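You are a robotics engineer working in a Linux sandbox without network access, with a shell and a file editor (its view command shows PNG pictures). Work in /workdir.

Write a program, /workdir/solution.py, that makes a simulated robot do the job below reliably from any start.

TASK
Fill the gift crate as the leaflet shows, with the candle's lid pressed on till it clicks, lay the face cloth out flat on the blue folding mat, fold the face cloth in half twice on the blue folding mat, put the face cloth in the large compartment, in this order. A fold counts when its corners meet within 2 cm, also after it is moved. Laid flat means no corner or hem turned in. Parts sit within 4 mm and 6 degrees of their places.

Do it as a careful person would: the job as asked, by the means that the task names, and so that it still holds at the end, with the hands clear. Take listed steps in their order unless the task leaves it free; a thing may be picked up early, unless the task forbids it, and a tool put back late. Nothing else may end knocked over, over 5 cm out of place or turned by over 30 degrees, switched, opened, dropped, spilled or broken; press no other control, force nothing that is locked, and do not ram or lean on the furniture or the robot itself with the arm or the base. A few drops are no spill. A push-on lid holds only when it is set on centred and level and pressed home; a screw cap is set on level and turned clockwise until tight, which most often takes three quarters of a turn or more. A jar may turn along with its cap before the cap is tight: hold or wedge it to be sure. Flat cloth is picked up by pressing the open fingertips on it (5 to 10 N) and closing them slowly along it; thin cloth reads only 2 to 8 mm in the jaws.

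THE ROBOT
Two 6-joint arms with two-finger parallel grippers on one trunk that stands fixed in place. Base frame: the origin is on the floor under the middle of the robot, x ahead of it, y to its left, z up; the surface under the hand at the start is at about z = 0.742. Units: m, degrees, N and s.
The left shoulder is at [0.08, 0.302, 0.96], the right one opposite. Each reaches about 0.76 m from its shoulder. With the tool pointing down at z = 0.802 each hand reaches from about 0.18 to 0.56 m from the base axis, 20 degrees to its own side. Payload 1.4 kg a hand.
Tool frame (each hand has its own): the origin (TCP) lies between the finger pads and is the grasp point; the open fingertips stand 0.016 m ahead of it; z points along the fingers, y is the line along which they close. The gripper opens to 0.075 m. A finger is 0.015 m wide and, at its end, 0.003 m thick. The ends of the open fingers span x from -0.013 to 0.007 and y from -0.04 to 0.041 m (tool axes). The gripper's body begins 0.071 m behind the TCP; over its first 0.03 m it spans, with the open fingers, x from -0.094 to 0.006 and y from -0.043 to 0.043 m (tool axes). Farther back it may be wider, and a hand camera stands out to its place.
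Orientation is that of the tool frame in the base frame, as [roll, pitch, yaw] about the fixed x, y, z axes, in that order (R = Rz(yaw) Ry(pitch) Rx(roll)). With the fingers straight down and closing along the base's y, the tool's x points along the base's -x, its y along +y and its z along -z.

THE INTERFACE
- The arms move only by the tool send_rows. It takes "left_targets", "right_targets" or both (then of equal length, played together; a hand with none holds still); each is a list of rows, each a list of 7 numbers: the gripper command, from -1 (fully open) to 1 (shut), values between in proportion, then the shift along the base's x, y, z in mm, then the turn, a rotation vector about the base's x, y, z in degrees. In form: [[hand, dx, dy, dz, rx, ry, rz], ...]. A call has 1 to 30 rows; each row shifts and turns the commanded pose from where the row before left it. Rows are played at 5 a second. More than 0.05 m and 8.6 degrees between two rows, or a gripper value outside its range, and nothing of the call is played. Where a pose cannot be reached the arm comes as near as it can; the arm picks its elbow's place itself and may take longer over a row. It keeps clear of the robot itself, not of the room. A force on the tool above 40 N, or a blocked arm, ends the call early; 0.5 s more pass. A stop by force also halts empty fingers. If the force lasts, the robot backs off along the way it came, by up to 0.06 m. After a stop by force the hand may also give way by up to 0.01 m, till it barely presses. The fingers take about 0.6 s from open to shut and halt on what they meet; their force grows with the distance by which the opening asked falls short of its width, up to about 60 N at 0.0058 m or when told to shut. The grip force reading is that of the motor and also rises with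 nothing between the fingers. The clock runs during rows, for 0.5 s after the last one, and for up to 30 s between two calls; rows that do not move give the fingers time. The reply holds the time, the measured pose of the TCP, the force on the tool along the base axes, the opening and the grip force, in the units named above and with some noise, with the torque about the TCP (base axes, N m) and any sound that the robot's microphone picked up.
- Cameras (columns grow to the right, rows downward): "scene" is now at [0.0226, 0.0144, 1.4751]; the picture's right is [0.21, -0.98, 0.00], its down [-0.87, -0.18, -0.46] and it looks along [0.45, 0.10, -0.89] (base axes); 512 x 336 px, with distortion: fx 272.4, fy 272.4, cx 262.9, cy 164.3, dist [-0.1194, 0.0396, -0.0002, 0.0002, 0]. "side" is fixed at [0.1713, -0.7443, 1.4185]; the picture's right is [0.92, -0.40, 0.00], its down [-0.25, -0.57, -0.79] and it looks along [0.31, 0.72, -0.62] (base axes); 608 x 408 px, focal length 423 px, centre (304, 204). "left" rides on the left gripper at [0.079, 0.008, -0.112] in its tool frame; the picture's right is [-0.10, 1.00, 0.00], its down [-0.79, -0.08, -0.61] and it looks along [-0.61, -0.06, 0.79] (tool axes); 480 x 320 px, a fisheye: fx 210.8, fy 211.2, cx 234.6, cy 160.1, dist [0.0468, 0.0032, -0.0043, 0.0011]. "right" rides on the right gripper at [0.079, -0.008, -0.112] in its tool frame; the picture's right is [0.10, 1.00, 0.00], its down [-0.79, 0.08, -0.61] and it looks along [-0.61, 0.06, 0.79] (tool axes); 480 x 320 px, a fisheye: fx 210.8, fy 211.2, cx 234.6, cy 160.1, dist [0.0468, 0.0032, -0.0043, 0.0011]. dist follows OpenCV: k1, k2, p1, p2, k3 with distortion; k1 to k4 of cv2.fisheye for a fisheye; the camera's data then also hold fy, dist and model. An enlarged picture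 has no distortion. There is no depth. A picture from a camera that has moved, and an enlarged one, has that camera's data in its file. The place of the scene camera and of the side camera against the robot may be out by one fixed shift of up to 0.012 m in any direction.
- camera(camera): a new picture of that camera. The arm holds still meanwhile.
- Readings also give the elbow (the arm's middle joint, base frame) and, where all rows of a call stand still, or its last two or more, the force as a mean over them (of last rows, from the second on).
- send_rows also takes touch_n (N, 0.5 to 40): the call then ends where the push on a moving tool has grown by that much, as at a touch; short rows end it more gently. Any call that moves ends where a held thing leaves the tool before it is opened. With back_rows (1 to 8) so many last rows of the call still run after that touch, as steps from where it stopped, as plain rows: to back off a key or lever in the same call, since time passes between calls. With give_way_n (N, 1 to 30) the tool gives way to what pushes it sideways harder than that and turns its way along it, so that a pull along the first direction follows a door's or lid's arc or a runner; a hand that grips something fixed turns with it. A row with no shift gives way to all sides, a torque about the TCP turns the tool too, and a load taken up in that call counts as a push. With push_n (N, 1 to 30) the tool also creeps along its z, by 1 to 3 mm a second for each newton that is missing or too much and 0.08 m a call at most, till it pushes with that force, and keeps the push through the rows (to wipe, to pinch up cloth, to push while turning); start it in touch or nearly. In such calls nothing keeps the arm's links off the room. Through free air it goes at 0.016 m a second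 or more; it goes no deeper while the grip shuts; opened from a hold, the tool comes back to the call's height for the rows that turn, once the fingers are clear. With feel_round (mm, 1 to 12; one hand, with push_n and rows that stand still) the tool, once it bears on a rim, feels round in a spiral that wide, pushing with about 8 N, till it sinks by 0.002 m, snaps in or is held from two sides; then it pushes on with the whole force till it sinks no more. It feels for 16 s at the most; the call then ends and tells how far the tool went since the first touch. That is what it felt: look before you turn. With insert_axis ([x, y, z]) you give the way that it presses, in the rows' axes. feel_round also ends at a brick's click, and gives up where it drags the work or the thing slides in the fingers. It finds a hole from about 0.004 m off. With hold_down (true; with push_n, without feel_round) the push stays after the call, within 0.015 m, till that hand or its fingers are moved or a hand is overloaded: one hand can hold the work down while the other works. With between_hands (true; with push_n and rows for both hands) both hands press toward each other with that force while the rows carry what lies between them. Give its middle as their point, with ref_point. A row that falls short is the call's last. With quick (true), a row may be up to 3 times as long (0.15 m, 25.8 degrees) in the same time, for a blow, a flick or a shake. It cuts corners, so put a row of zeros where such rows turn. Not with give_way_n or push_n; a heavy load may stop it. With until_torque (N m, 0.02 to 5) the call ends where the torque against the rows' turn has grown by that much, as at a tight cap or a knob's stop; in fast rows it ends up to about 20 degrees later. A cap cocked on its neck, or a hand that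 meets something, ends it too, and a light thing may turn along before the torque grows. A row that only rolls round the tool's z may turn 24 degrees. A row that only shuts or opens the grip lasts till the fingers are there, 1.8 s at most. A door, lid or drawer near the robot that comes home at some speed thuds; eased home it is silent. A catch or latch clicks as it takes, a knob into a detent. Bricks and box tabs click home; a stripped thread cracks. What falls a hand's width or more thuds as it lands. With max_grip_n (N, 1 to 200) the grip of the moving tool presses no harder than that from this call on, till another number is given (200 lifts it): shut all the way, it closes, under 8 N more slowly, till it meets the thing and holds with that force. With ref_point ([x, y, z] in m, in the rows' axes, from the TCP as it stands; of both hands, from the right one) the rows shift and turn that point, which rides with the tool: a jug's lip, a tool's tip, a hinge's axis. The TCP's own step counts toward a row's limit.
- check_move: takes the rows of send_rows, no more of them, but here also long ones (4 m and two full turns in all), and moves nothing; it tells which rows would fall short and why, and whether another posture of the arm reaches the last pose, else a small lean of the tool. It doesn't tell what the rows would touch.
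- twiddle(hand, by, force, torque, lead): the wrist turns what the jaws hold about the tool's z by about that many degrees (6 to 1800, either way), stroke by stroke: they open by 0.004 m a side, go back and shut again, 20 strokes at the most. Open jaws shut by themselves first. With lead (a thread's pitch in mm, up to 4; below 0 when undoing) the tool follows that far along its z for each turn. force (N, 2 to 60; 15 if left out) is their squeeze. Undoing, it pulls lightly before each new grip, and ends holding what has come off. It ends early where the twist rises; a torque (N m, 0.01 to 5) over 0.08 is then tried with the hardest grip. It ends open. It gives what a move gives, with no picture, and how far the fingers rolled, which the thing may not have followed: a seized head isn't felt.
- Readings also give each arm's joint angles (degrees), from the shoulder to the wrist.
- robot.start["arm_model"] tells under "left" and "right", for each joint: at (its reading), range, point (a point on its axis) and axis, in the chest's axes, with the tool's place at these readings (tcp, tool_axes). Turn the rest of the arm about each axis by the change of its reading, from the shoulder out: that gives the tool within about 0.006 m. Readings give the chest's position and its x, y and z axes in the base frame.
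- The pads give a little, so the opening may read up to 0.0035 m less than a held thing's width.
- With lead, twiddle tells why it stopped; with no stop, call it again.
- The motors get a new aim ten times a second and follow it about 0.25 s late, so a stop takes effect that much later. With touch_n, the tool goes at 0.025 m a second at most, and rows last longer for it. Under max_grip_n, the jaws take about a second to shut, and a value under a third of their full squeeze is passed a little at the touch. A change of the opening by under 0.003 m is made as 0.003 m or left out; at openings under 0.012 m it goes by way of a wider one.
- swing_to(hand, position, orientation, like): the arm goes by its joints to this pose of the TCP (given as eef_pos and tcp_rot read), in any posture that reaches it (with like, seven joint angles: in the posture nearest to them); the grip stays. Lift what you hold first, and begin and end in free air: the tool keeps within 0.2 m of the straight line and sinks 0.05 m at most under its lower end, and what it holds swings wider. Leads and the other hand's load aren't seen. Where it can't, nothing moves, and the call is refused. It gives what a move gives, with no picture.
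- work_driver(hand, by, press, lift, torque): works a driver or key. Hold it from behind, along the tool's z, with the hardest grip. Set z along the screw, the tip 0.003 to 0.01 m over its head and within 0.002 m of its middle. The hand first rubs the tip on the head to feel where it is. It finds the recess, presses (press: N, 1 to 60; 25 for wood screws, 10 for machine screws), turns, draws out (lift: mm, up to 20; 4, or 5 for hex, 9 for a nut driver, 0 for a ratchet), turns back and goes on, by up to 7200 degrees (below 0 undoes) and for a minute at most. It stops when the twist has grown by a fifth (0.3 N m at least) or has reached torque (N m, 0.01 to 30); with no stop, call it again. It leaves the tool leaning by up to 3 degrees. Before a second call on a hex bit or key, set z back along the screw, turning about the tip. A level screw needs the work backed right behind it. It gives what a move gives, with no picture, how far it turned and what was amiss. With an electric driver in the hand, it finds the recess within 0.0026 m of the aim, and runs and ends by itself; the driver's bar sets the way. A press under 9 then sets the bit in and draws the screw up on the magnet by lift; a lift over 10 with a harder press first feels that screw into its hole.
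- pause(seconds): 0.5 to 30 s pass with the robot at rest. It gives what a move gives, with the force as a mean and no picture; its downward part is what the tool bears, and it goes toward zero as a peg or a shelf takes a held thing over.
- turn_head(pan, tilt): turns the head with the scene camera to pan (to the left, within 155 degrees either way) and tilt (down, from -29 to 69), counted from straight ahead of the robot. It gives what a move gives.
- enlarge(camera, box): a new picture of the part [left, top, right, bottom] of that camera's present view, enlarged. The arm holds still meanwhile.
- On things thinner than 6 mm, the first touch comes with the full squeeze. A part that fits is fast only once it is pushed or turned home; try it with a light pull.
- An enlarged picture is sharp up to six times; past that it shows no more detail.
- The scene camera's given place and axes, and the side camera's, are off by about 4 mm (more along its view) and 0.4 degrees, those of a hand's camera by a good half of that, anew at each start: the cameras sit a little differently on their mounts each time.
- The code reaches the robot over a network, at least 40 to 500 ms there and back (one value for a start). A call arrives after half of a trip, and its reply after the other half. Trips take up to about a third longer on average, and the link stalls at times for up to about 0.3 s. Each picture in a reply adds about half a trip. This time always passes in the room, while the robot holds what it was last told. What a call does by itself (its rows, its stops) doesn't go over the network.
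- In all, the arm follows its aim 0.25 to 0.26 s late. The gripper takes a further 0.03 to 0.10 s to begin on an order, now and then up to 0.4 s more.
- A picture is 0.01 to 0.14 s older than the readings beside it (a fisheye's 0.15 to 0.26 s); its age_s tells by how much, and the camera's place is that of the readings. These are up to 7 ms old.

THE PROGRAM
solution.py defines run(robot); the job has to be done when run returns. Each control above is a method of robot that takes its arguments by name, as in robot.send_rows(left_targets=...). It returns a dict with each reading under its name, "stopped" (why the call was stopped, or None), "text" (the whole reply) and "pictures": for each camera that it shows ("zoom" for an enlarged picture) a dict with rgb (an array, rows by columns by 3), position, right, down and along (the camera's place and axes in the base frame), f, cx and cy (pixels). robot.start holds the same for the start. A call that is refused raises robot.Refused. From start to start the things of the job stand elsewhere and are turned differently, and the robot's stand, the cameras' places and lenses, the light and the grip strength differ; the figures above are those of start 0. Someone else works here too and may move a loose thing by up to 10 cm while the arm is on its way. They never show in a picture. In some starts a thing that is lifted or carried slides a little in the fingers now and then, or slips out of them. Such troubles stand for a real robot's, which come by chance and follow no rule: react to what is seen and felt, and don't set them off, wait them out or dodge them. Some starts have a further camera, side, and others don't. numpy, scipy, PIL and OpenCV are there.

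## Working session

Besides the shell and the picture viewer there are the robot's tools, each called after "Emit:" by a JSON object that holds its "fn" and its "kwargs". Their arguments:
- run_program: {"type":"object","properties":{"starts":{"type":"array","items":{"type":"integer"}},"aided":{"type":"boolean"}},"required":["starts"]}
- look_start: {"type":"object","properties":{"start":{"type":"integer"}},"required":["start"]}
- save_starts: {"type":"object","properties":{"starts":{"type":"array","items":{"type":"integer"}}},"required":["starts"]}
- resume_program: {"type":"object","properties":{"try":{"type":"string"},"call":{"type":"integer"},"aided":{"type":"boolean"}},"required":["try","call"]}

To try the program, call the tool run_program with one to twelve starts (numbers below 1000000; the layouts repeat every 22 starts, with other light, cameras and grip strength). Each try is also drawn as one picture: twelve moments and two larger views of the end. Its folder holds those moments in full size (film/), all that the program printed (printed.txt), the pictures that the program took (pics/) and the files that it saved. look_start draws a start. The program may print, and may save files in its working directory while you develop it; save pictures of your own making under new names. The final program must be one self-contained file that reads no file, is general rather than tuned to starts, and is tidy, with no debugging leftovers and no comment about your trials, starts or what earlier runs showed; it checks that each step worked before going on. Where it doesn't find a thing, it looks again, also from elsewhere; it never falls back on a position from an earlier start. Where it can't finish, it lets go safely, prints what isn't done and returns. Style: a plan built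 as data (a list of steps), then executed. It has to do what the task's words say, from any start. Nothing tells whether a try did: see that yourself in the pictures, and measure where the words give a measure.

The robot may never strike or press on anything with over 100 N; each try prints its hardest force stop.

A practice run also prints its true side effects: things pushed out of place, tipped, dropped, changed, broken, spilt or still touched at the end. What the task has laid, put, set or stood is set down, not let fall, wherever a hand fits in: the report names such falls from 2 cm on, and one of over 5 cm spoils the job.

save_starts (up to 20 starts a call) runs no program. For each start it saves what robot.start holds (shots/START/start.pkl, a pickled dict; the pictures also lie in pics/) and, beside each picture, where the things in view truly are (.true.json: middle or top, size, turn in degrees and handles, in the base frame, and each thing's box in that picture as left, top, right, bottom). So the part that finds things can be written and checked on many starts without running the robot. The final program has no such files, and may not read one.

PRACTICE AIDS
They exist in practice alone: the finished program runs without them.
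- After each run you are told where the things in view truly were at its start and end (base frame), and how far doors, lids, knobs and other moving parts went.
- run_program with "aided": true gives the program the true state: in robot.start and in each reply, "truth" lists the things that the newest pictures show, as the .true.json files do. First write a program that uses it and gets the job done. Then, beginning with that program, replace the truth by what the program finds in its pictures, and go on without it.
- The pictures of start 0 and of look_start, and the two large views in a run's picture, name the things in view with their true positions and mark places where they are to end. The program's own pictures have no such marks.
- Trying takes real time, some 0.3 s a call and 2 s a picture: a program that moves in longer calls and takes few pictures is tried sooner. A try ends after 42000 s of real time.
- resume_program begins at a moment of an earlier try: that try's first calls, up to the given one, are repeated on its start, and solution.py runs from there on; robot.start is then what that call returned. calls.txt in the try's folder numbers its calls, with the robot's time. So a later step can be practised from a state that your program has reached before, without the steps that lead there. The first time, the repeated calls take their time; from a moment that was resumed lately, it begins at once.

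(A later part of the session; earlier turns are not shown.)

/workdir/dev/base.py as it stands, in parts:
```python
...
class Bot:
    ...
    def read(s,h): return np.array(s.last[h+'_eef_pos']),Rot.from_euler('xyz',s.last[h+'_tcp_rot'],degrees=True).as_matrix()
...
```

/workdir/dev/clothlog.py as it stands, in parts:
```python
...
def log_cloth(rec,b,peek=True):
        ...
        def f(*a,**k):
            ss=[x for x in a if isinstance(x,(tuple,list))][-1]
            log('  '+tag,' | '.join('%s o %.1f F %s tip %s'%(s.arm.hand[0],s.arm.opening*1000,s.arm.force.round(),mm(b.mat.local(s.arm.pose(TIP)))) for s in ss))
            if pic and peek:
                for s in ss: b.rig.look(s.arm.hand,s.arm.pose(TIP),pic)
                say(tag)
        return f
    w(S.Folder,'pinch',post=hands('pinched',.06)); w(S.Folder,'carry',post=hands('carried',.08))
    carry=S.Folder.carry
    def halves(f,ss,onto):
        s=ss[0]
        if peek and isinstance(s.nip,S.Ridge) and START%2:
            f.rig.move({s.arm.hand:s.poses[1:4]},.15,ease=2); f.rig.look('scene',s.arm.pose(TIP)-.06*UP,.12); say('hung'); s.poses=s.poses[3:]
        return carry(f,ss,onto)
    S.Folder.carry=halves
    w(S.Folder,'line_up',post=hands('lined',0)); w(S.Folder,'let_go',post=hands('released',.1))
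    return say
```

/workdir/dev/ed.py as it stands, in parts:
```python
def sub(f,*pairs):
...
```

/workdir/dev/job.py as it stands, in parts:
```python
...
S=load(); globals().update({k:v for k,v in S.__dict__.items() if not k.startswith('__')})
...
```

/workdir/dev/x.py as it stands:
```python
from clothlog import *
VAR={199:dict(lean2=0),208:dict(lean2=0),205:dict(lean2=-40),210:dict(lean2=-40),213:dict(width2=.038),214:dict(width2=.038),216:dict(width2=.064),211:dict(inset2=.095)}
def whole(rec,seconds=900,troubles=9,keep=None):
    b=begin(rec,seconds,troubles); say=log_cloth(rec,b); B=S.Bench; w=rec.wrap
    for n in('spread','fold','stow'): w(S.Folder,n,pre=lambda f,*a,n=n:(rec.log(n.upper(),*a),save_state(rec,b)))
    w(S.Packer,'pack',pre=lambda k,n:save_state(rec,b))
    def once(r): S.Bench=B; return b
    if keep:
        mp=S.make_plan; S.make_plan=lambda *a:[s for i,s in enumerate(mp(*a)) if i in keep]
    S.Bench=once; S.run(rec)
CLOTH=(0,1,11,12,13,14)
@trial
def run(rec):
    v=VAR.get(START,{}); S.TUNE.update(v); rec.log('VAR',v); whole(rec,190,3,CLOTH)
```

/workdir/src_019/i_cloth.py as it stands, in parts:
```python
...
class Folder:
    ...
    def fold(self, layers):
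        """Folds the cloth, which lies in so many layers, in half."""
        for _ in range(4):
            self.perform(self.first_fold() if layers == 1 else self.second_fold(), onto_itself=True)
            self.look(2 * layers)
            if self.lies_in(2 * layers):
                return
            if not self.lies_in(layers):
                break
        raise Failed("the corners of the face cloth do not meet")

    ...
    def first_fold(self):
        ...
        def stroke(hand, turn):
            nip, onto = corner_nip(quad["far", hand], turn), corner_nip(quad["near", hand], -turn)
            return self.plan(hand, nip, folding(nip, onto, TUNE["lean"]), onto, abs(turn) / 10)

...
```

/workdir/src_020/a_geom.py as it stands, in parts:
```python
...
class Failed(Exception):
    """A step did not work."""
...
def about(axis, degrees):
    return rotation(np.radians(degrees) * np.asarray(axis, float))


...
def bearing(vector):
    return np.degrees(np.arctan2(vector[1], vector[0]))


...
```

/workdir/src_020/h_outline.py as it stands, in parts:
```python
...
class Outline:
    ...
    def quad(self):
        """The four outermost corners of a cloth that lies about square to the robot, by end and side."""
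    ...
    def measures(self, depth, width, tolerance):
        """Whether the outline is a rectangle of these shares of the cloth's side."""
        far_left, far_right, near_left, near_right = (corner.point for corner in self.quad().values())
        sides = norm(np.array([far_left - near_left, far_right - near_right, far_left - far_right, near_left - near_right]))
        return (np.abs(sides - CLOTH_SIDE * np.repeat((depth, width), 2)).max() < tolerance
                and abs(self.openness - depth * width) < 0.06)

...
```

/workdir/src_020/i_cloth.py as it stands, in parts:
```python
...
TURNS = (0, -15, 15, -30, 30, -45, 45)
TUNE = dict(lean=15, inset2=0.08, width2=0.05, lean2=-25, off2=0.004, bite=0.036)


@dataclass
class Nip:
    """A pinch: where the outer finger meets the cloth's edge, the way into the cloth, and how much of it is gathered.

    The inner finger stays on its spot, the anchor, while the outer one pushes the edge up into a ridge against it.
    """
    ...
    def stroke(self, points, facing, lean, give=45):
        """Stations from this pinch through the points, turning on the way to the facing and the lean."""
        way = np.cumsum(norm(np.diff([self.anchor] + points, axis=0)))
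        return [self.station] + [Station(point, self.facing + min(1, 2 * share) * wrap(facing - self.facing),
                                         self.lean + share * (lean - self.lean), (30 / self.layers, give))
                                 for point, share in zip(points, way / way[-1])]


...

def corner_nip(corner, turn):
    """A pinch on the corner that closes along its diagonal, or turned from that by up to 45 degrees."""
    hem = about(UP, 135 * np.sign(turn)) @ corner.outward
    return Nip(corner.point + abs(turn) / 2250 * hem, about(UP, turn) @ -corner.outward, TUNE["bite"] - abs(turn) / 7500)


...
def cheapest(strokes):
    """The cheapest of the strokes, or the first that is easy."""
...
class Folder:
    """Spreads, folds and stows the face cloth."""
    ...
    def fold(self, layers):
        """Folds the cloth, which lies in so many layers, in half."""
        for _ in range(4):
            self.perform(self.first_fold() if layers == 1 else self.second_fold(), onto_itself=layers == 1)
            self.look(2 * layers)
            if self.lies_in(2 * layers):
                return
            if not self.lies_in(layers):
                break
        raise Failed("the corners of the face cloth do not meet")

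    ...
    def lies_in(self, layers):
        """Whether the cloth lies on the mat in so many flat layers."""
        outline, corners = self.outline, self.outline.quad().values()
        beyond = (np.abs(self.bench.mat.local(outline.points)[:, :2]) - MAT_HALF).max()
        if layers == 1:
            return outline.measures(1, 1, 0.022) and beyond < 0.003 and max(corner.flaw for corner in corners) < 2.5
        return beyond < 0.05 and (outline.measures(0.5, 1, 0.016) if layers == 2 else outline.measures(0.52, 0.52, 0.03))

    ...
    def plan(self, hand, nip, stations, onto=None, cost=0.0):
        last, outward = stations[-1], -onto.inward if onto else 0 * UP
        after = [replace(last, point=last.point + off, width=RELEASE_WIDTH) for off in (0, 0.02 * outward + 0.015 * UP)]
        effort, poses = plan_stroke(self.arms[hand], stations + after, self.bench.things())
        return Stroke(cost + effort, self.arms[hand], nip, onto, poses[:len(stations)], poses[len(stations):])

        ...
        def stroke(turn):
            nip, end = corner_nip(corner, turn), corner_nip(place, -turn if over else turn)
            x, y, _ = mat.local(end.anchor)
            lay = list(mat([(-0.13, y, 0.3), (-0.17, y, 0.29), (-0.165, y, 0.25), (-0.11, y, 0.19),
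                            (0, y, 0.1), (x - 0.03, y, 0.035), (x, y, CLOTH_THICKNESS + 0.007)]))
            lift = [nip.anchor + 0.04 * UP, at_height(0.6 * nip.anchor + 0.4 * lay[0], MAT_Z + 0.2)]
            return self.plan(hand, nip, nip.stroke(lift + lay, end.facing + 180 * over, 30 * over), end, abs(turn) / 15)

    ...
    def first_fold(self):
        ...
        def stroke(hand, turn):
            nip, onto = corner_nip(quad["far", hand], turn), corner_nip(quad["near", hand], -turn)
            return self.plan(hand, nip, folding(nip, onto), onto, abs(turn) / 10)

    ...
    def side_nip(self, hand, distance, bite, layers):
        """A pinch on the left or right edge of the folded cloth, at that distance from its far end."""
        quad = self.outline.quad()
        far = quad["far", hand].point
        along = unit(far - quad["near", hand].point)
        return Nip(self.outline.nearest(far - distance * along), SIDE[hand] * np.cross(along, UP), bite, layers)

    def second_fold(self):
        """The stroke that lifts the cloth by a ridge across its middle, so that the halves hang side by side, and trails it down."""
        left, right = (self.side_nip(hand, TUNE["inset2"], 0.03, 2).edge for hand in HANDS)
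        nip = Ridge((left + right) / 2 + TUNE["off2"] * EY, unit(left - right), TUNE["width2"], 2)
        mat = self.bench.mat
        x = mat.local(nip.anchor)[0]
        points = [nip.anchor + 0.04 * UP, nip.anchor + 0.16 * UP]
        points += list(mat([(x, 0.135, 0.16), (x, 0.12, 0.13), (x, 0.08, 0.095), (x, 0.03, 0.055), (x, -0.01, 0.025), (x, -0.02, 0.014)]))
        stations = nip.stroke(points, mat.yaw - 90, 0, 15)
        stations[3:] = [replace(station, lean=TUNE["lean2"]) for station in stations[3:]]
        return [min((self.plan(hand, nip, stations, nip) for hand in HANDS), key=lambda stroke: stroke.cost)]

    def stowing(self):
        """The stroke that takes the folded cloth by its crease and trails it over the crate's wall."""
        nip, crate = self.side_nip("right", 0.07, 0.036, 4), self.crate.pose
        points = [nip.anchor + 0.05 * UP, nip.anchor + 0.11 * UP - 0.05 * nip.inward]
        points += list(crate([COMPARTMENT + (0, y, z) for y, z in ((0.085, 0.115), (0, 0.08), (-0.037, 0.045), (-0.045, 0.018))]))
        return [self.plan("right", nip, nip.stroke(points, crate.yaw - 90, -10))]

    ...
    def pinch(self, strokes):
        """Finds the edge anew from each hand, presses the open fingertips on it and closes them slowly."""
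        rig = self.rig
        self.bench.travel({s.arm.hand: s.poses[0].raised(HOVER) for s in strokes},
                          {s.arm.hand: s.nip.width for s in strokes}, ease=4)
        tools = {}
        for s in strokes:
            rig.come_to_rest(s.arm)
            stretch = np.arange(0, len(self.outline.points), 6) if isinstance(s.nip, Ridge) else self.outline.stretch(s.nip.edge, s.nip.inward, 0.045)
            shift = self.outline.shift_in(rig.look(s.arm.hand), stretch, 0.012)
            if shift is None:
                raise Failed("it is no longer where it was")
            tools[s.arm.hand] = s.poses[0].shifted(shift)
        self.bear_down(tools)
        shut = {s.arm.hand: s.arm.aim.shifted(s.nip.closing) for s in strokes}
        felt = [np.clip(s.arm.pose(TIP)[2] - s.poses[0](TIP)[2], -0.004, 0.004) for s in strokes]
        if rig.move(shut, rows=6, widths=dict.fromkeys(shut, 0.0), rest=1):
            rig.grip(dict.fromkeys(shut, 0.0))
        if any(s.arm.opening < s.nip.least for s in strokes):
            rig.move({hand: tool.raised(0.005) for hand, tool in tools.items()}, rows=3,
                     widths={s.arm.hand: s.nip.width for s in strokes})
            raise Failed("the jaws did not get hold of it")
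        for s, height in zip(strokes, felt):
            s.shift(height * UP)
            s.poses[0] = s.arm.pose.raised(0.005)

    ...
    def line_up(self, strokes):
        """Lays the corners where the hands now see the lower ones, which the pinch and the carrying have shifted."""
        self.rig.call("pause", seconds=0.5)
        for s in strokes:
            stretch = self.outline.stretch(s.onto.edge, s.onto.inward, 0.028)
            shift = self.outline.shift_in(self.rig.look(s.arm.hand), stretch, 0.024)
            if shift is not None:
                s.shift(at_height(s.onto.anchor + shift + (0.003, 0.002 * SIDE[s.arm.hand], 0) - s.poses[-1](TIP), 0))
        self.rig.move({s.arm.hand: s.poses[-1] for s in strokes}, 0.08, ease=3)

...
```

View /workdir/view/a.png

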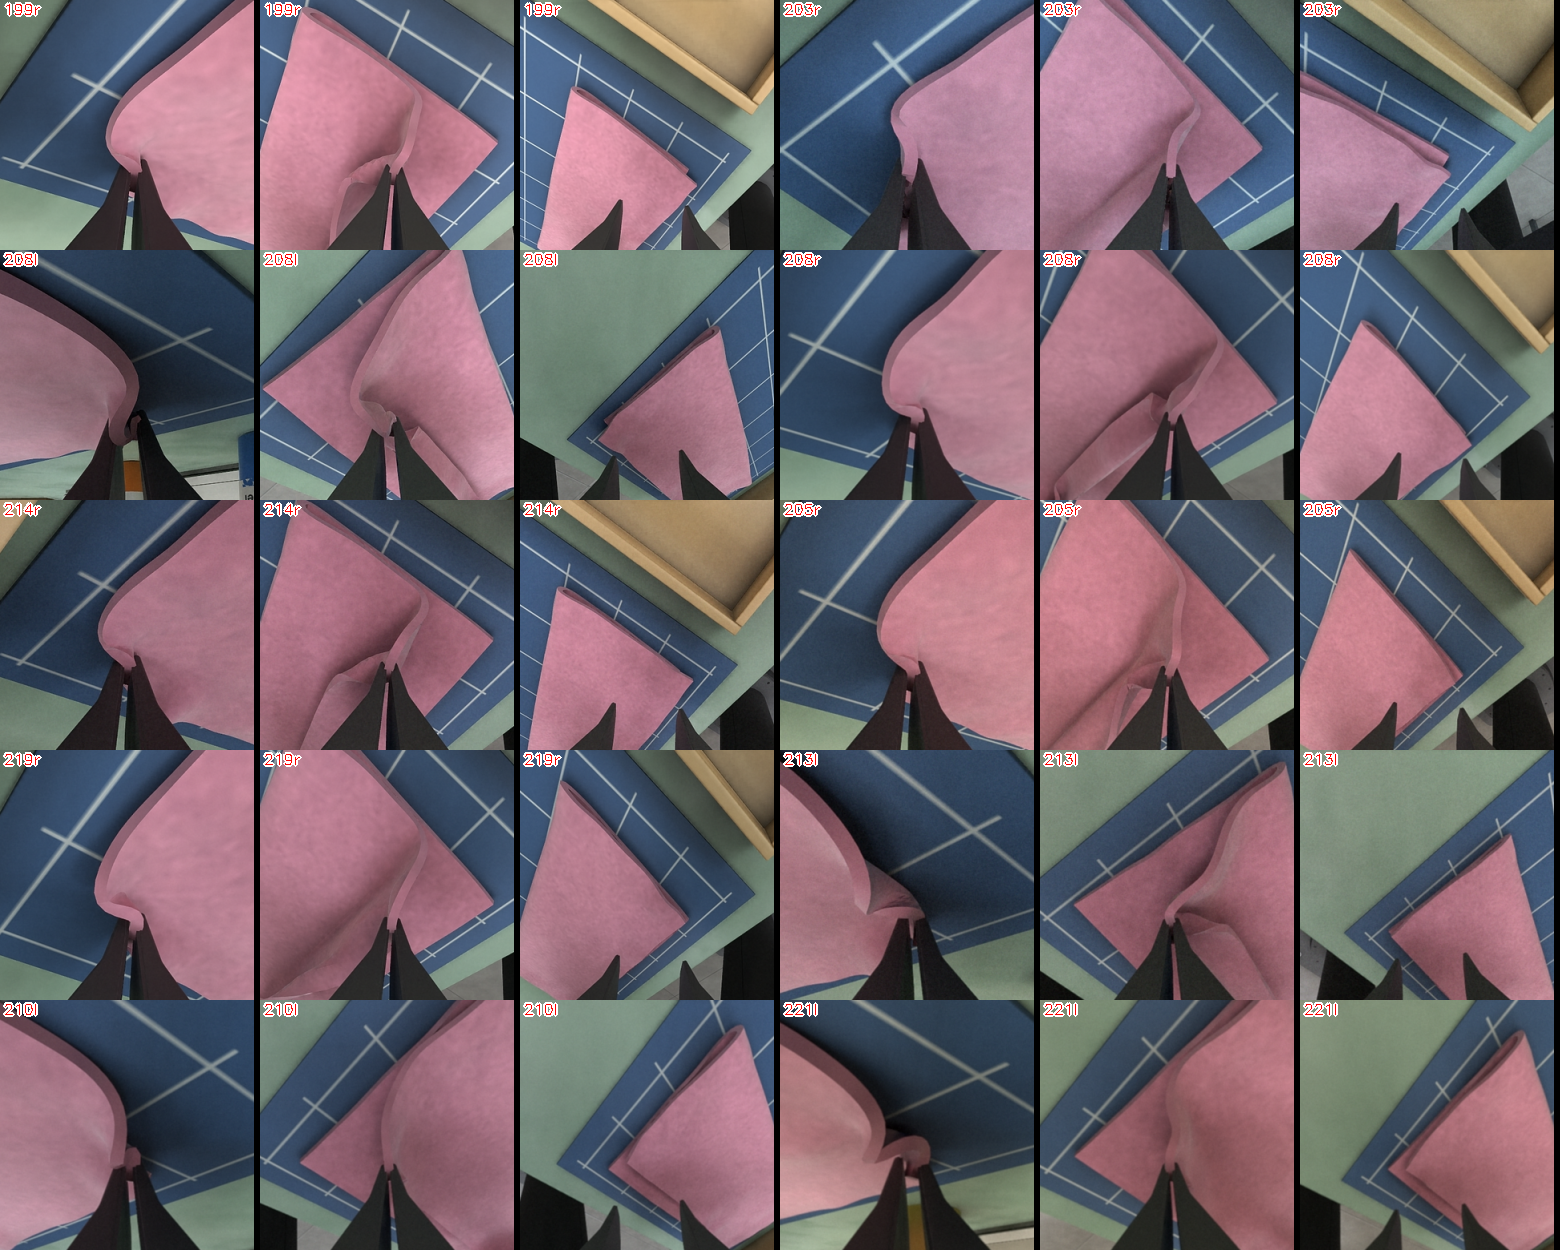

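```bash
cd /workdir/dev && python3 - <<'E'
from ed import sub
sub('src/i_cloth.py',
('TUNE = dict','\n\n\n@dataclass\nclass Nip'),'TUNE = dict(lean=30, inset2=0.084, bite2=0.024, lean2=45, bite=0.02)',
('def corner_nip(corner','@dataclass\nclass Stroke'),
'''def corner_nip(corner, turn, bite=0.036):
    """A pinch on the corner that closes along its diagonal, or turned from that by up to 45 degrees."""
    hem = about(UP, 135 * np.sign(turn)) @ corner.outward
    return Nip(corner.point + bite * abs(turn) / 81 * hem, about(UP, turn) @ -corner.outward, bite * (1 - abs(turn) / 270))


def folding(nip, onto, lean):
    """Stations that carry the pinched edge over in an arc and lay it on the one opposite."""
    arc = ((0.05, 0.03), (0.22, 0.08), (0.5, 0.105), (0.72, 0.085), (0.86, 0.05), (1, 2 * nip.thickness + 0.006))
    points = [nip.anchor + share * (onto.anchor - nip.anchor) + height * UP for share, height in arc]
    return nip.stroke(points, bearing(onto.inward), lean, 21)


''',
'''corner_nip(quad["far", hand], turn), corner_nip(quad["near", hand], -turn)''','''corner_nip(quad["far", hand], turn, TUNE["bite"]), corner_nip(quad["near", hand], -turn, TUNE["bite"])''',
'''folding(nip, onto), onto, abs(turn) / 10)''','''folding(nip, onto, TUNE["lean"]), onto, abs(turn) / 10)''',
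('    def second_fold','    def stowing'),
'''    def second_fold(self):
        """The stroke that lays the right end on the left one, which leaves the crease toward the crate."""
        onto, nip = (self.side_nip(hand, TUNE["inset2"], TUNE["bite2"], 2) for hand in HANDS)
        strokes = (self.plan(hand, nip, folding(nip, onto, TUNE["lean2"]), onto, 3 * (hand == "right")) for hand in HANDS)
        return [cheapest(strokes)]

''',
'onto_itself=layers == 1)','onto_itself=True)',
'''(0.003, 0.002 * SIDE[s.arm.hand], 0) - s.poses''','''(0.002, 0.003 * SIDE[s.arm.hand], 0) - s.poses''',
'''            raise Failed("the jaws did not get hold of it")''','''            TUNE["bite" if strokes[0].nip.layers == 1 else "bite2"] += 0.004
            raise Failed("the jaws did not get hold of it %s" % [s.arm.opening for s in strokes])''',
'outline.measures(0.5, 1, 0.016)','outline.measures(0.5, 1, 0.024)')
sub('dev/clothlog.py',('    carry=S.Folder.carry',"    w(S.Folder,'line_up'"),'')
import re
s=open('x.py').read()
V={}
st=[243,225,227,228,230,232,233,235,236,238,241,252]
for i,n in enumerate(st): V[n]=dict(bite=(.015,.02,.025)[i%3],bite2=(.018,.025)[i%2],inset2=(.07,.11)[i//2%2],lean2=(45,30)[i//8])
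s=re.sub(r"VAR=\{.*\}\n","VAR=%r\n"%V,s).replace('whole(rec,190,3,CLOTH)','whole(rec,165,3,CLOTH)')
open('x.py','w').write(s); print([n%22 for n in st])
E
python3 mockc.py -15 1 5 10 13 18 | cut -d'|' -f4,5
```

```text
[1, 5, 7, 8, 10, 12, 13, 15, 16, 18, 21, 10]
 l 1.3 50/-8/40>-35/30/10, r 2.5 -54/-8/25>24/23/2 | r 4.1 -99/-14/17>-75/38/32 
 l 1.8 48/-8/25>-35/9/25, r 3.8 -42/-8/10>24/9/17 | r 5.6 -90/-14/2>-95/24/10 
 l 1.4 50/-8/40>-35/30/2, r 2.5 -54/-8/25>35/30/2 | l 1.0 -99/-14/47>-95/44/25 
 l 1.8 54/-8/47>-24/30/10, r 5.5 -69/-8/32>30/29/-4 | r 4.1 -99/-14/17>-75/38/40 
 l 1.8 50/-8/32>-35/16/2, r 1.7 -54/-8/25>35/23/10 | l 0.7 -99/-14/32>-95/44/17 
```

Emit:
{"fn": "run_program", "kwargs": {"starts": [243,225,227,228,230,232,233,235,236,238,241,252], "aided": true}}

```text
start 243: the program ran to its end; ended at 165 s after 108 calls; force stops 0; side effects: none; picture: runs/021_start243/film.png
truly, at the start (base frame, m): crate divider middle [0.518, -0.563, 0.771], turned -19.0 degrees; cork insert middle [0.735, -0.475, 0.753], turned -21.0 degrees; shower gel bottle middle [0.674, 0.194, 0.781], turned 164.0 degrees; lotion bottle middle [0.609, 0.199, 0.781], turned 159.0 degrees; lip balm stick middle [0.59, 0.278, 0.774], turned 96.0 degrees; bath salts jar middle [0.764, 0.165, 0.771], turned 20.0 degrees; travel candle middle [0.686, -0.052, 0.762], turned -70.0 degrees; candle lid middle [0.553, 0.367, 0.746], turned -74.0 degrees; face cloth middle [0.386, 0.28, 0.762], its own corners [[0.428, 0.344, 0.748], [0.336, 0.302, 0.743], [0.338, 0.146, 0.743], [0.487, 0.314, 0.745]], 33% lying open; blue folding mat top [0.48, -0.085, 0.742], turned -90.0 degrees; large compartment top [0.445, -0.38, 0.745], turned -90.0 degrees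; gift crate middle [0.48, -0.38, 0.763], turned -90.0 degrees
truly, at the end (base frame, m): crate divider middle [0.518, -0.563, 0.771], turned -19.0 degrees; cork insert middle [0.735, -0.475, 0.753], turned -21.0 degrees; shower gel bottle middle [0.674, 0.194, 0.781], turned 164.0 degrees; lotion bottle middle [0.609, 0.199, 0.781], turned 159.0 degrees; lip balm stick middle [0.59, 0.278, 0.774], turned 96.0 degrees; bath salts jar middle [0.764, 0.165, 0.771], turned 20.0 degrees; travel candle middle [0.686, -0.052, 0.762], turned -70.0 degrees; candle lid middle [0.553, 0.367, 0.746], turned -74.0 degrees; face cloth middle [0.442, -0.36, 0.758], its own corners [[0.375, -0.294, 0.749], [0.371, -0.314, 0.767], [0.37, -0.303, 0.762], [0.381, -0.287, 0.754]], 27% lying open; blue folding mat top [0.48, -0.085, 0.742], turned -90.0 degrees; large compartment top [0.445, -0.38, 0.745], turned -90.0 degrees; gift crate middle [0.48, -0.38, 0.763], turned -90.0 degrees; divider holder middle [0.518, -0.563, 0.748], turned -19.0 degrees; red ribbon spool middle [0.49, 0.845, 0.77], turned -90.0 degrees

start 225: the program ran to its end; ended at 156 s after 142 calls; force stops 0; side effects: none; picture: runs/021_start225/film.png
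truly, at the start (base frame, m): crate divider middle [0.431, -0.557, 0.771], turned 18.0 degrees; cork insert middle [0.651, -0.485, 0.753], turned 31.0 degrees; shower gel bottle middle [0.52, 0.181, 0.781], turned -59.0 degrees; lotion bottle middle [0.526, 0.246, 0.781], turned 22.0 degrees; lip balm stick middle [0.532, 0.124, 0.774], turned 76.0 degrees; bath salts jar middle [0.586, 0.14, 0.771], turned -144.0 degrees; travel candle middle [0.46, 0.131, 0.762], turned -120.0 degrees; candle lid middle [0.451, 0.233, 0.746], turned -2.0 degrees; face cloth middle [0.263, 0.195, 0.761], its own corners [[0.291, 0.268, 0.747], [0.21, 0.211, 0.743], [0.222, 0.062, 0.745], [0.36, 0.241, 0.745]], 33% lying open; blue folding mat top [0.38, -0.085, 0.742], turned -90.0 degrees; large compartment top [0.345, -0.38, 0.745], turned -90.0 degrees; gift crate middle [0.38, -0.38, 0.763], turned -90.0 degrees; leaflet middle [0.732, -0.106, 0.873], turned -89.0 degrees; divider holder middle [0.431, -0.557, 0.748], turned 18.0 degrees
truly, at the end (base frame, m): crate divider middle [0.431, -0.557, 0.771], turned 18.0 degrees; cork insert middle [0.651, -0.485, 0.753], turned 31.0 degrees; shower gel bottle middle [0.52, 0.181, 0.781], turned -59.0 degrees; lotion bottle middle [0.526, 0.246, 0.781], turned 22.0 degrees; lip balm stick middle [0.532, 0.124, 0.774], turned 76.0 degrees; bath salts jar middle [0.586, 0.14, 0.771], turned -144.0 degrees; travel candle middle [0.46, 0.131, 0.762], turned -120.0 degrees; candle lid middle [0.451, 0.233, 0.746], turned -2.0 degrees; face cloth middle [0.263, 0.195, 0.761], its own corners [[0.291, 0.268, 0.747], [0.21, 0.211, 0.743], [0.222, 0.062, 0.745], [0.36, 0.241, 0.745]], 33% lying open; blue folding mat top [0.38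, -0.085, 0.742], turned -90.0 degrees; large compartment top [0.345, -0.38, 0.745], turned -90.0 degrees; gift crate middle [0.38, -0.38, 0.763], turned -90.0 degrees; divider holder middle [0.431, -0.557, 0.748], turned 18.0 degrees; leaflet middle [0.732, -0.106, 0.873], turned -89.0 degrees

start 227: the program ran to its end; ended at 167 s after 94 calls; force stops 0; side effects: face cloth is still touched; picture: runs/021_start227/film.png
truly, at the start (base frame, m): crate divider middle [0.467, -0.516, 0.771], turned 16.0 degrees; cork insert middle [0.721, -0.439, 0.753], turned -53.0 degrees; shower gel bottle middle [0.657, 0.296, 0.781], turned 41.0 degrees; lotion bottle middle [0.585, 0.409, 0.781], turned 53.0 degrees; lip balm stick middle [0.567, 0.256, 0.774], turned -76.0 degrees; bath salts jar middle [0.603, 0.209, 0.771], turned 86.0 degrees; travel candle middle [0.696, 0.026, 0.762], turned -3.0 degrees; candle lid middle [0.526, 0.198, 0.746], turned 0.0 degrees; face cloth middle [0.367, 0.273, 0.762], its own corners [[0.399, 0.346, 0.743], [0.318, 0.29, 0.743], [0.327, 0.138, 0.743], [0.47, 0.311, 0.744]], 33% lying open; blue folding mat top [0.48, -0.035, 0.742], turned -90.0 degrees; large compartment top [0.445, -0.33, 0.745], turned -90.0 degrees; gift crate middle [0.48, -0.33, 0.763], turned -90.0 degrees
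truly, at the end (base frame, m): crate divider middle [0.467, -0.516, 0.771], turned 16.0 degrees; cork insert middle [0.721, -0.439, 0.753], turned -53.0 degrees; shower gel bottle middle [0.657, 0.296, 0.781], turned 41.0 degrees; lotion bottle middle [0.585, 0.409, 0.781], turned 53.0 degrees; lip balm stick middle [0.567, 0.256, 0.774], turned -76.0 degrees; bath salts jar middle [0.603, 0.209, 0.771], turned 86.0 degrees; travel candle middle [0.696, 0.026, 0.762], turned -3.0 degrees; candle lid middle [0.526, 0.198, 0.746], turned 0.0 degrees; face cloth middle [0.406, 0.045, 0.754], its own corners [[0.362, 0.129, 0.745], [0.345, 0.108, 0.766], [0.351, 0.122, 0.758], [0.36, 0.126, 0.751]], 28% lying open; blue folding mat top [0.48, -0.035, 0.742], turned -90.0 degrees; large compartment top [0.445, -0.33, 0.745], turned -90.0 degrees; gift crate middle [0.48, -0.33, 0.763], turned -90.0 degrees

start 228: the program ran to its end; ended at 155 s after 109 calls; force stops 0; side effects: none; picture: runs/021_start228/film.png
truly, at the start (base frame, m): crate divider middle [0.357, -0.397, 0.771], turned -17.0 degrees; cork insert middle [0.623, -0.045, 0.754], turned -89.0 degrees; shower gel bottle middle [0.52, 0.392, 0.781], turned -69.0 degrees; lotion bottle middle [0.432, 0.498, 0.781], turned -128.0 degrees; lip balm stick middle [0.631, 0.284, 0.774], turned -153.0 degrees; bath salts jar middle [0.499, 0.302, 0.771], turned 121.0 degrees; travel candle middle [0.334, 0.51, 0.762], turned 164.0 degrees; candle lid middle [0.569, 0.304, 0.746], turned -107.0 degrees; face cloth middle [0.335, 0.345, 0.761], its own corners [[0.353, 0.419, 0.745], [0.28, 0.351, 0.743], [0.327, 0.204, 0.745], [0.426, 0.41, 0.744]], 34% lying open; blue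 folding mat top [0.43, 0.065, 0.742], turned -90.0 degrees; large compartment top [0.395, -0.23, 0.745], turned -90.0 degrees; gift crate middle [0.43, -0.23, 0.763], turned -90.0 degrees; divider holder middle [0.357, -0.397, 0.748], turned -17.0 degrees
truly, at the end (base frame, m): crate divider middle [0.357, -0.397, 0.771], turned -17.0 degrees; cork insert middle [0.623, -0.045, 0.754], turned -89.0 degrees; shower gel bottle middle [0.52, 0.392, 0.781], turned -69.0 degrees; lotion bottle middle [0.432, 0.498, 0.781], turned -128.0 degrees; lip balm stick middle [0.631, 0.284, 0.774], turned -153.0 degrees; bath salts jar middle [0.499, 0.302, 0.771], turned 121.0 degrees; travel candle middle [0.334, 0.51, 0.762], turned 164.0 degrees; candle lid middle [0.569, 0.304, 0.746], turned -107.0 degrees; face cloth middle [0.394, -0.21, 0.758], its own corners [[0.324, -0.142, 0.749], [0.325, -0.163, 0.771], [0.33, -0.148, 0.763], [0.329, -0.138, 0.755]], 27% lying open; blue folding mat top [0.43, 0.065, 0.742], turned -90.0 degrees; large compartment top [0.395, -0.23, 0.745], turned -90.0 degrees; divider holder middle [0.357, -0.397, 0.748], turned -17.0 degrees; gift crate middle [0.43, -0.23, 0.763], turned -90.0 degrees

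start 230: the program ran to its end; ended at 167 s after 111 calls; force stops 0; side effects: none; picture: runs/021_start230/film.png
truly, at the start (base frame, m): crate divider middle [0.47, -0.513, 0.771], turned -11.0 degrees; cork insert middle [0.757, -0.342, 0.753], turned -124.0 degrees; shower gel bottle middle [0.688, 0.084, 0.781], turned -81.0 degrees; lotion bottle middle [0.603, 0.291, 0.781], turned 101.0 degrees; lip balm stick middle [0.694, -0.013, 0.774], turned 128.0 degrees; bath salts jar middle [0.577, 0.389, 0.771], turned 108.0 degrees; travel candle middle [0.544, 0.177, 0.762], turned -53.0 degrees; candle lid middle [0.662, 0.281, 0.746], turned 7.0 degrees; face cloth middle [0.364, 0.276, 0.763], its own corners [[0.399, 0.346, 0.743], [0.321, 0.289, 0.743], [0.329, 0.142, 0.743], [0.469, 0.309, 0.745]], 32% lying open; blue folding mat top [0.48, -0.035, 0.742], turned -90.0 degrees; large compartment top [0.445, -0.33, 0.745], turned -90.0 degrees; gift crate middle [0.48, -0.33, 0.763], turned -90.0 degrees
truly, at the end (base frame, m): crate divider middle [0.47, -0.513, 0.771], turned -11.0 degrees; cork insert middle [0.757, -0.342, 0.753], turned -124.0 degrees; shower gel bottle middle [0.688, 0.084, 0.781], turned -81.0 degrees; lotion bottle middle [0.603, 0.291, 0.781], turned 101.0 degrees; lip balm stick middle [0.694, -0.013, 0.774], turned 128.0 degrees; bath salts jar middle [0.577, 0.389, 0.771], turned 108.0 degrees; travel candle middle [0.544, 0.177, 0.762], turned -53.0 degrees; candle lid middle [0.662, 0.281, 0.746], turned 7.0 degrees; face cloth middle [0.411, 0.022, 0.755], its own corners [[0.354, 0.105, 0.745], [0.313, -0.017, 0.745], [0.366, 0.124, 0.756], [0.358, 0.096, 0.75]], 33% lying open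; blue folding mat top [0.48, -0.035, 0.742], turned -90.0 degrees; large compartment top [0.445, -0.33, 0.745], turned -90.0 degrees; divider holder middle [0.47, -0.513, 0.748], turned -11.0 degrees; gift crate middle [0.48, -0.33, 0.763], turned -90.0 degrees

start 232: the program ran to its end; ended at 166 s after 111 calls; force stops 0; side effects: face cloth is still touched; picture: runs/021_start232/film.png
truly, at the start (base frame, m): crate divider middle [0.447, -0.521, 0.771], turned -8.0 degrees; cork insert middle [0.686, -0.339, 0.753], turned 105.0 degrees; shower gel bottle middle [0.441, 0.378, 0.781], turned -121.0 degrees; lotion bottle middle [0.64, 0.155, 0.781], turned -164.0 degrees; lip balm stick middle [0.505, 0.224, 0.774], turned 20.0 degrees; bath salts jar middle [0.554, 0.254, 0.771], turned -170.0 degrees; travel candle middle [0.624, 0.378, 0.762], turned -57.0 degrees; candle lid middle [0.585, 0.179, 0.746], turned -90.0 degrees; face cloth middle [0.379, 0.256, 0.761], its own corners [[0.405, 0.329, 0.745], [0.327, 0.268, 0.743], [0.358, 0.115, 0.745], [0.478, 0.307, 0.745]], 33% lying open; blue folding mat top [0.43, -0.035, 0.742], turned -90.0 degrees; large compartment top [0.395, -0.33, 0.745], turned -90.0 degrees; gift crate middle [0.43, -0.33, 0.763], turned -90.0 degrees
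truly, at the end (base frame, m): crate divider middle [0.447, -0.521, 0.771], turned -8.0 degrees; cork insert middle [0.686, -0.339, 0.753], turned 105.0 degrees; shower gel bottle middle [0.441, 0.378, 0.781], turned -121.0 degrees; lotion bottle middle [0.64, 0.155, 0.781], turned -164.0 degrees; lip balm stick middle [0.505, 0.224, 0.774], turned 20.0 degrees; bath salts jar middle [0.554, 0.254, 0.771], turned -170.0 degrees; travel candle middle [0.624, 0.378, 0.762], turned -57.0 degrees; candle lid middle [0.585, 0.179, 0.746], turned -90.0 degrees; face cloth middle [0.444, -0.035, 0.77], its own corners [[0.374, 0.097, 0.745], [0.398, -0.179, 0.745], [0.395, -0.165, 0.754], [0.397, 0.11, 0.754]], 40% lying open; blue folding mat top [0.43, -0.035, 0.742], turned -90.0 degrees; large compartment top [0.395, -0.33, 0.745], turned -90.0 degrees; gift crate middle [0.43, -0.33, 0.763], turned -90.0 degrees; leaflet middle [0.798, -0.004, 0.873], turned -84.0 degrees; divider holder middle [0.447, -0.521, 0.748], turned -8.0 degrees

start 233: the program ran to its end; ended at 155 s after 121 calls; force stops 0; side effects: none; picture: runs/021_start233/film.png
truly, at the start (base frame, m): crate divider middle [0.524, -0.565, 0.771], turned -5.0 degrees; cork insert middle [0.786, -0.465, 0.753], turned -167.0 degrees; shower gel bottle middle [0.522, 0.387, 0.781], turned -131.0 degrees; lotion bottle middle [0.713, 0.278, 0.781], turned 52.0 degrees; lip balm stick middle [0.703, 0.21, 0.774], turned 68.0 degrees; bath salts jar middle [0.656, 0.131, 0.771], turned -142.0 degrees; travel candle middle [0.592, 0.277, 0.762], turned -68.0 degrees; candle lid middle [0.719, -0.077, 0.746], turned -7.0 degrees; face cloth middle [0.48, 0.156, 0.761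], its own corners [[0.507, 0.229, 0.747], [0.427, 0.169, 0.743], [0.452, 0.016, 0.745], [0.577, 0.206, 0.747]], 34% lying open; blue folding mat top [0.53, -0.085, 0.742], turned -90.0 degrees; large compartment top [0.495, -0.38, 0.745], turned -90.0 degrees; gift crate middle [0.53, -0.38, 0.763], turned -90.0 degrees
truly, at the end (base frame, m): crate divider middle [0.524, -0.565, 0.771], turned -5.0 degrees; cork insert middle [0.786, -0.465, 0.753], turned -167.0 degrees; shower gel bottle middle [0.522, 0.387, 0.781], turned -131.0 degrees; lotion bottle middle [0.713, 0.278, 0.781], turned 52.0 degrees; lip balm stick middle [0.703, 0.21, 0.774], turned 68.0 degrees; bath salts jar middle [0.656, 0.131, 0.771], turned -142.0 degrees; travel candle middle [0.592, 0.277, 0.762], turned -68.0 degrees; candle lid middle [0.719, -0.077, 0.746], turned -7.0 degrees; face cloth middle [0.489, -0.361, 0.758], its own corners [[0.424, -0.289, 0.749], [0.425, -0.326, 0.767], [0.415, -0.306, 0.764], [0.409, -0.291, 0.749]], 27% lying open; blue folding mat top [0.53, -0.085, 0.742], turned -90.0 degrees; large compartment top [0.495, -0.38, 0.745], turned -90.0 degrees; divider holder middle [0.524, -0.565, 0.748], turned -5.0 degrees; gift crate middle [0.53, -0.38, 0.763], turned -90.0 degrees

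start 235: the program ran to its end; ended at 144 s after 111 calls; force stops 0; side effects: none; picture: runs/021_start235/film.png
truly, at the start (base frame, m): crate divider middle [0.37, -0.395, 0.771], turned 25.0 degrees; cork insert middle [0.616, -0.265, 0.753], turned -85.0 degrees; shower gel bottle middle [0.654, 0.181, 0.781], turned 132.0 degrees; lotion bottle middle [0.712, 0.244, 0.781], turned 22.0 degrees; lip balm stick middle [0.694, 0.373, 0.774], turned -142.0 degrees; bath salts jar middle [0.471, 0.449, 0.771], turned -6.0 degrees; travel candle middle [0.496, 0.292, 0.762], turned 90.0 degrees; candle lid middle [0.591, 0.34, 0.746], turned -40.0 degrees; face cloth middle [0.313, 0.328, 0.762], its own corners [[0.33, 0.402, 0.743], [0.26, 0.329, 0.743], [0.316, 0.188, 0.745], [0.394, 0.396, 0.746]], 33% lying open; blue folding mat top [0.43, 0.065, 0.742], turned -90.0 degrees; large compartment top [0.395, -0.23, 0.745], turned -90.0 degrees; gift crate middle [0.43, -0.23, 0.763], turned -90.0 degrees; divider holder middle [0.37, -0.395, 0.748], turned 25.0 degrees
truly, at the end (base frame, m): crate divider middle [0.37, -0.395, 0.771], turned 25.0 degrees; cork insert middle [0.616, -0.265, 0.753], turned -85.0 degrees; shower gel bottle middle [0.654, 0.181, 0.781], turned 132.0 degrees; lotion bottle middle [0.712, 0.244, 0.781], turned 22.0 degrees; lip balm stick middle [0.694, 0.373, 0.774], turned -142.0 degrees; bath salts jar middle [0.471, 0.449, 0.771], turned -6.0 degrees; travel candle middle [0.496, 0.292, 0.762], turned 90.0 degrees; candle lid middle [0.591, 0.34, 0.746], turned -40.0 degrees; face cloth middle [0.394, -0.211, 0.758], its own corners [[0.328, -0.141, 0.749], [0.328, -0.16, 0.772], [0.33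, -0.146, 0.766], [0.333, -0.137, 0.752]], 27% lying open; blue folding mat top [0.43, 0.065, 0.742], turned -90.0 degrees; large compartment top [0.395, -0.23, 0.745], turned -90.0 degrees; divider holder middle [0.37, -0.395, 0.748], turned 25.0 degrees; gift crate middle [0.43, -0.23, 0.763], turned -90.0 degrees

start 236: the program ran to its end; ended at 151 s after 106 calls; force stops 0; side effects: none; picture: runs/021_start236/film.png
truly, at the start (base frame, m): crate divider middle [0.441, -0.536, 0.771], turned 16.0 degrees; cork insert middle [0.72, -0.48, 0.753], turned 91.0 degrees; shower gel bottle middle [0.628, 0.219, 0.781], turned 54.0 degrees; lotion bottle middle [0.685, 0.044, 0.781], turned 51.0 degrees; lip balm stick middle [0.568, 0.139, 0.774], turned 83.0 degrees; bath salts jar middle [0.55, 0.219, 0.771], turned 166.0 degrees; travel candle middle [0.668, 0.104, 0.762], turned -144.0 degrees; candle lid middle [0.722, 0.223, 0.746], turned 1.0 degrees; face cloth middle [0.352, 0.164, 0.761], its own corners [[0.389, 0.231, 0.747], [0.3, 0.182, 0.743], [0.311, 0.024, 0.744], [0.451, 0.208, 0.744]], 33% lying open; blue folding mat top [0.48, -0.085, 0.742], turned -90.0 degrees; large compartment top [0.445, -0.38, 0.745], turned -90.0 degrees; gift crate middle [0.48, -0.38, 0.763], turned -90.0 degrees; divider holder middle [0.441, -0.536, 0.748], turned 16.0 degrees
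truly, at the end (base frame, m): crate divider middle [0.441, -0.536, 0.771], turned 16.0 degrees; cork insert middle [0.72, -0.48, 0.753], turned 91.0 degrees; shower gel bottle middle [0.628, 0.219, 0.781], turned 54.0 degrees; lotion bottle middle [0.685, 0.044, 0.781], turned 51.0 degrees; lip balm stick middle [0.568, 0.139, 0.774], turned 83.0 degrees; bath salts jar middle [0.55, 0.219, 0.771], turned 166.0 degrees; travel candle middle [0.668, 0.104, 0.762], turned -144.0 degrees; candle lid middle [0.722, 0.223, 0.746], turned 1.0 degrees; face cloth middle [0.415, -0.026, 0.756], its own corners [[0.353, 0.061, 0.745], [0.316, -0.089, 0.745], [0.427, 0.063, 0.758], [0.41, 0.065, 0.76]], 31% lying open; blue folding mat top [0.48, -0.085, 0.742], turned -90.0 degrees; large compartment top [0.445, -0.38, 0.745], turned -90.0 degrees; gift crate middle [0.48, -0.38, 0.763], turned -90.0 degrees

start 238: the program ran to its end; ended at 165 s after 109 calls; force stops 0; side effects: none; picture: runs/021_start238/film.png
truly, at the start (base frame, m): crate divider middle [0.381, -0.426, 0.771], turned 18.0 degrees; cork insert middle [0.617, -0.228, 0.753], turned -86.0 degrees; shower gel bottle middle [0.676, 0.306, 0.781], turned 138.0 degrees; lotion bottle middle [0.706, 0.385, 0.781], turned 106.0 degrees; lip balm stick middle [0.473, 0.322, 0.774], turned -75.0 degrees; bath salts jar middle [0.518, 0.416, 0.771], turned 121.0 degrees; travel candle middle [0.625, 0.124, 0.762], turned 118.0 degrees; candle lid middle [0.608, 0.432, 0.746], turned -34.0 degrees; face cloth middle [0.32, 0.368, 0.762], its own corners [[0.359, 0.428, 0.743], [0.27, 0.386, 0.743], [0.28, 0.232, 0.745], [0.42, 0.409, 0.744]], 33% lying open; blue folding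 mat top [0.43, 0.065, 0.742], turned -90.0 degrees; large compartment top [0.395, -0.23, 0.745], turned -90.0 degrees; gift crate middle [0.43, -0.23, 0.763], turned -90.0 degrees; divider holder middle [0.381, -0.426, 0.748], turned 18.0 degrees
truly, at the end (base frame, m): crate divider middle [0.381, -0.426, 0.771], turned 18.0 degrees; cork insert middle [0.617, -0.228, 0.753], turned -86.0 degrees; shower gel bottle middle [0.676, 0.306, 0.781], turned 138.0 degrees; lotion bottle middle [0.706, 0.385, 0.781], turned 106.0 degrees; lip balm stick middle [0.473, 0.322, 0.774], turned -75.0 degrees; bath salts jar middle [0.518, 0.416, 0.771], turned 121.0 degrees; travel candle middle [0.625, 0.124, 0.762], turned 118.0 degrees; candle lid middle [0.608, 0.432, 0.746], turned -34.0 degrees; face cloth middle [0.389, -0.227, 0.759], its own corners [[0.321, -0.161, 0.749], [0.323, -0.17, 0.765], [0.339, -0.15, 0.758], [0.323, -0.161, 0.756]], 26% lying open; blue folding mat top [0.43, 0.065, 0.742], turned -90.0 degrees; large compartment top [0.395, -0.23, 0.745], turned -90.0 degrees; divider holder middle [0.381, -0.426, 0.748], turned 18.0 degrees; gift crate middle [0.43, -0.23, 0.763], turned -90.0 degrees

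start 241: the program ran to its end; ended at 141 s after 110 calls; force stops 0; side effects: none; picture: runs/021_start241/film.png
truly, at the start (base frame, m): crate divider middle [0.474, -0.491, 0.771], turned -22.0 degrees; cork insert middle [0.755, -0.397, 0.753], turned -78.0 degrees; shower gel bottle middle [0.549, 0.341, 0.781], turned 152.0 degrees; lotion bottle middle [0.511, 0.183, 0.781], turned 102.0 degrees; lip balm stick middle [0.535, 0.277, 0.774], turned 120.0 degrees; bath salts jar middle [0.662, -0.02, 0.772], turned 156.0 degrees; travel candle middle [0.612, 0.417, 0.762], turned -137.0 degrees; candle lid middle [0.625, 0.207, 0.746], turned -61.0 degrees; face cloth middle [0.368, 0.223, 0.762], its own corners [[0.378, 0.301, 0.748], [0.313, 0.224, 0.743], [0.368, 0.081, 0.745], [0.445, 0.296, 0.744]], 33% lying open; blue folding mat top [0.48, -0.035, 0.742], turned -90.0 degrees; large compartment top [0.445, -0.33, 0.745], turned -90.0 degrees; divider holder middle [0.474, -0.491, 0.748], turned -22.0 degrees; gift crate middle [0.48, -0.33, 0.763], turned -90.0 degrees
truly, at the end (base frame, m): crate divider middle [0.474, -0.491, 0.771], turned -22.0 degrees; cork insert middle [0.755, -0.397, 0.753], turned -78.0 degrees; shower gel bottle middle [0.549, 0.341, 0.781], turned 152.0 degrees; lotion bottle middle [0.511, 0.183, 0.781], turned 102.0 degrees; lip balm stick middle [0.535, 0.277, 0.774], turned 120.0 degrees; bath salts jar middle [0.662, -0.02, 0.772], turned 156.0 degrees; travel candle middle [0.612, 0.417, 0.762], turned -137.0 degrees; candle lid middle [0.625, 0.207, 0.746], turned -61.0 degrees; face cloth middle [0.45, -0.31, 0.758], its own corners [[0.396, -0.237, 0.749], [0.374, -0.26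, 0.767], [0.378, -0.245, 0.759], [0.4, -0.237, 0.755]], 29% lying open; blue folding mat top [0.48, -0.035, 0.742], turned -90.0 degrees; large compartment top [0.445, -0.33, 0.745], turned -90.0 degrees; divider holder middle [0.474, -0.491, 0.748], turned -22.0 degrees; gift crate middle [0.48, -0.33, 0.763], turned -90.0 degrees

start 252: the program ran to its end; ended at 148 s after 111 calls; force stops 0; side effects: none; picture: runs/021_start252/film.png
truly, at the start (base frame, m): crate divider middle [0.47, -0.513, 0.771], turned -11.0 degrees; cork insert middle [0.757, -0.342, 0.753], turned -124.0 degrees; shower gel bottle middle [0.688, 0.084, 0.781], turned -81.0 degrees; lotion bottle middle [0.603, 0.291, 0.781], turned 101.0 degrees; lip balm stick middle [0.694, -0.013, 0.774], turned 128.0 degrees; bath salts jar middle [0.577, 0.389, 0.771], turned 108.0 degrees; travel candle middle [0.544, 0.177, 0.762], turned -53.0 degrees; candle lid middle [0.662, 0.281, 0.746], turned 7.0 degrees; face cloth middle [0.364, 0.276, 0.763], its own corners [[0.399, 0.346, 0.743], [0.321, 0.289, 0.743], [0.329, 0.142, 0.743], [0.469, 0.309, 0.745]], 32% lying open; blue folding mat top [0.48, -0.035, 0.742], turned -90.0 degrees; large compartment top [0.445, -0.33, 0.745], turned -90.0 degrees; gift crate middle [0.48, -0.33, 0.763], turned -90.0 degrees
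truly, at the end (base frame, m): crate divider middle [0.47, -0.513, 0.771], turned -11.0 degrees; cork insert middle [0.757, -0.342, 0.753], turned -124.0 degrees; shower gel bottle middle [0.688, 0.084, 0.781], turned -81.0 degrees; lotion bottle middle [0.603, 0.291, 0.781], turned 101.0 degrees; lip balm stick middle [0.694, -0.013, 0.774], turned 128.0 degrees; bath salts jar middle [0.577, 0.389, 0.771], turned 108.0 degrees; travel candle middle [0.544, 0.177, 0.762], turned -53.0 degrees; candle lid middle [0.662, 0.281, 0.746], turned 7.0 degrees; face cloth middle [0.439, -0.315, 0.758], its own corners [[0.375, -0.239, 0.749], [0.37, -0.267, 0.769], [0.373, -0.254, 0.763], [0.381, -0.237, 0.754]], 28% lying open; blue folding mat top [0.48, -0.035, 0.742], turned -90.0 degrees; large compartment top [0.445, -0.33, 0.745], turned -90.0 degrees; divider holder middle [0.47, -0.513, 0.748], turned -11.0 degrees; gift crate middle [0.48, -0.33, 0.763], turned -90.0 degrees
```

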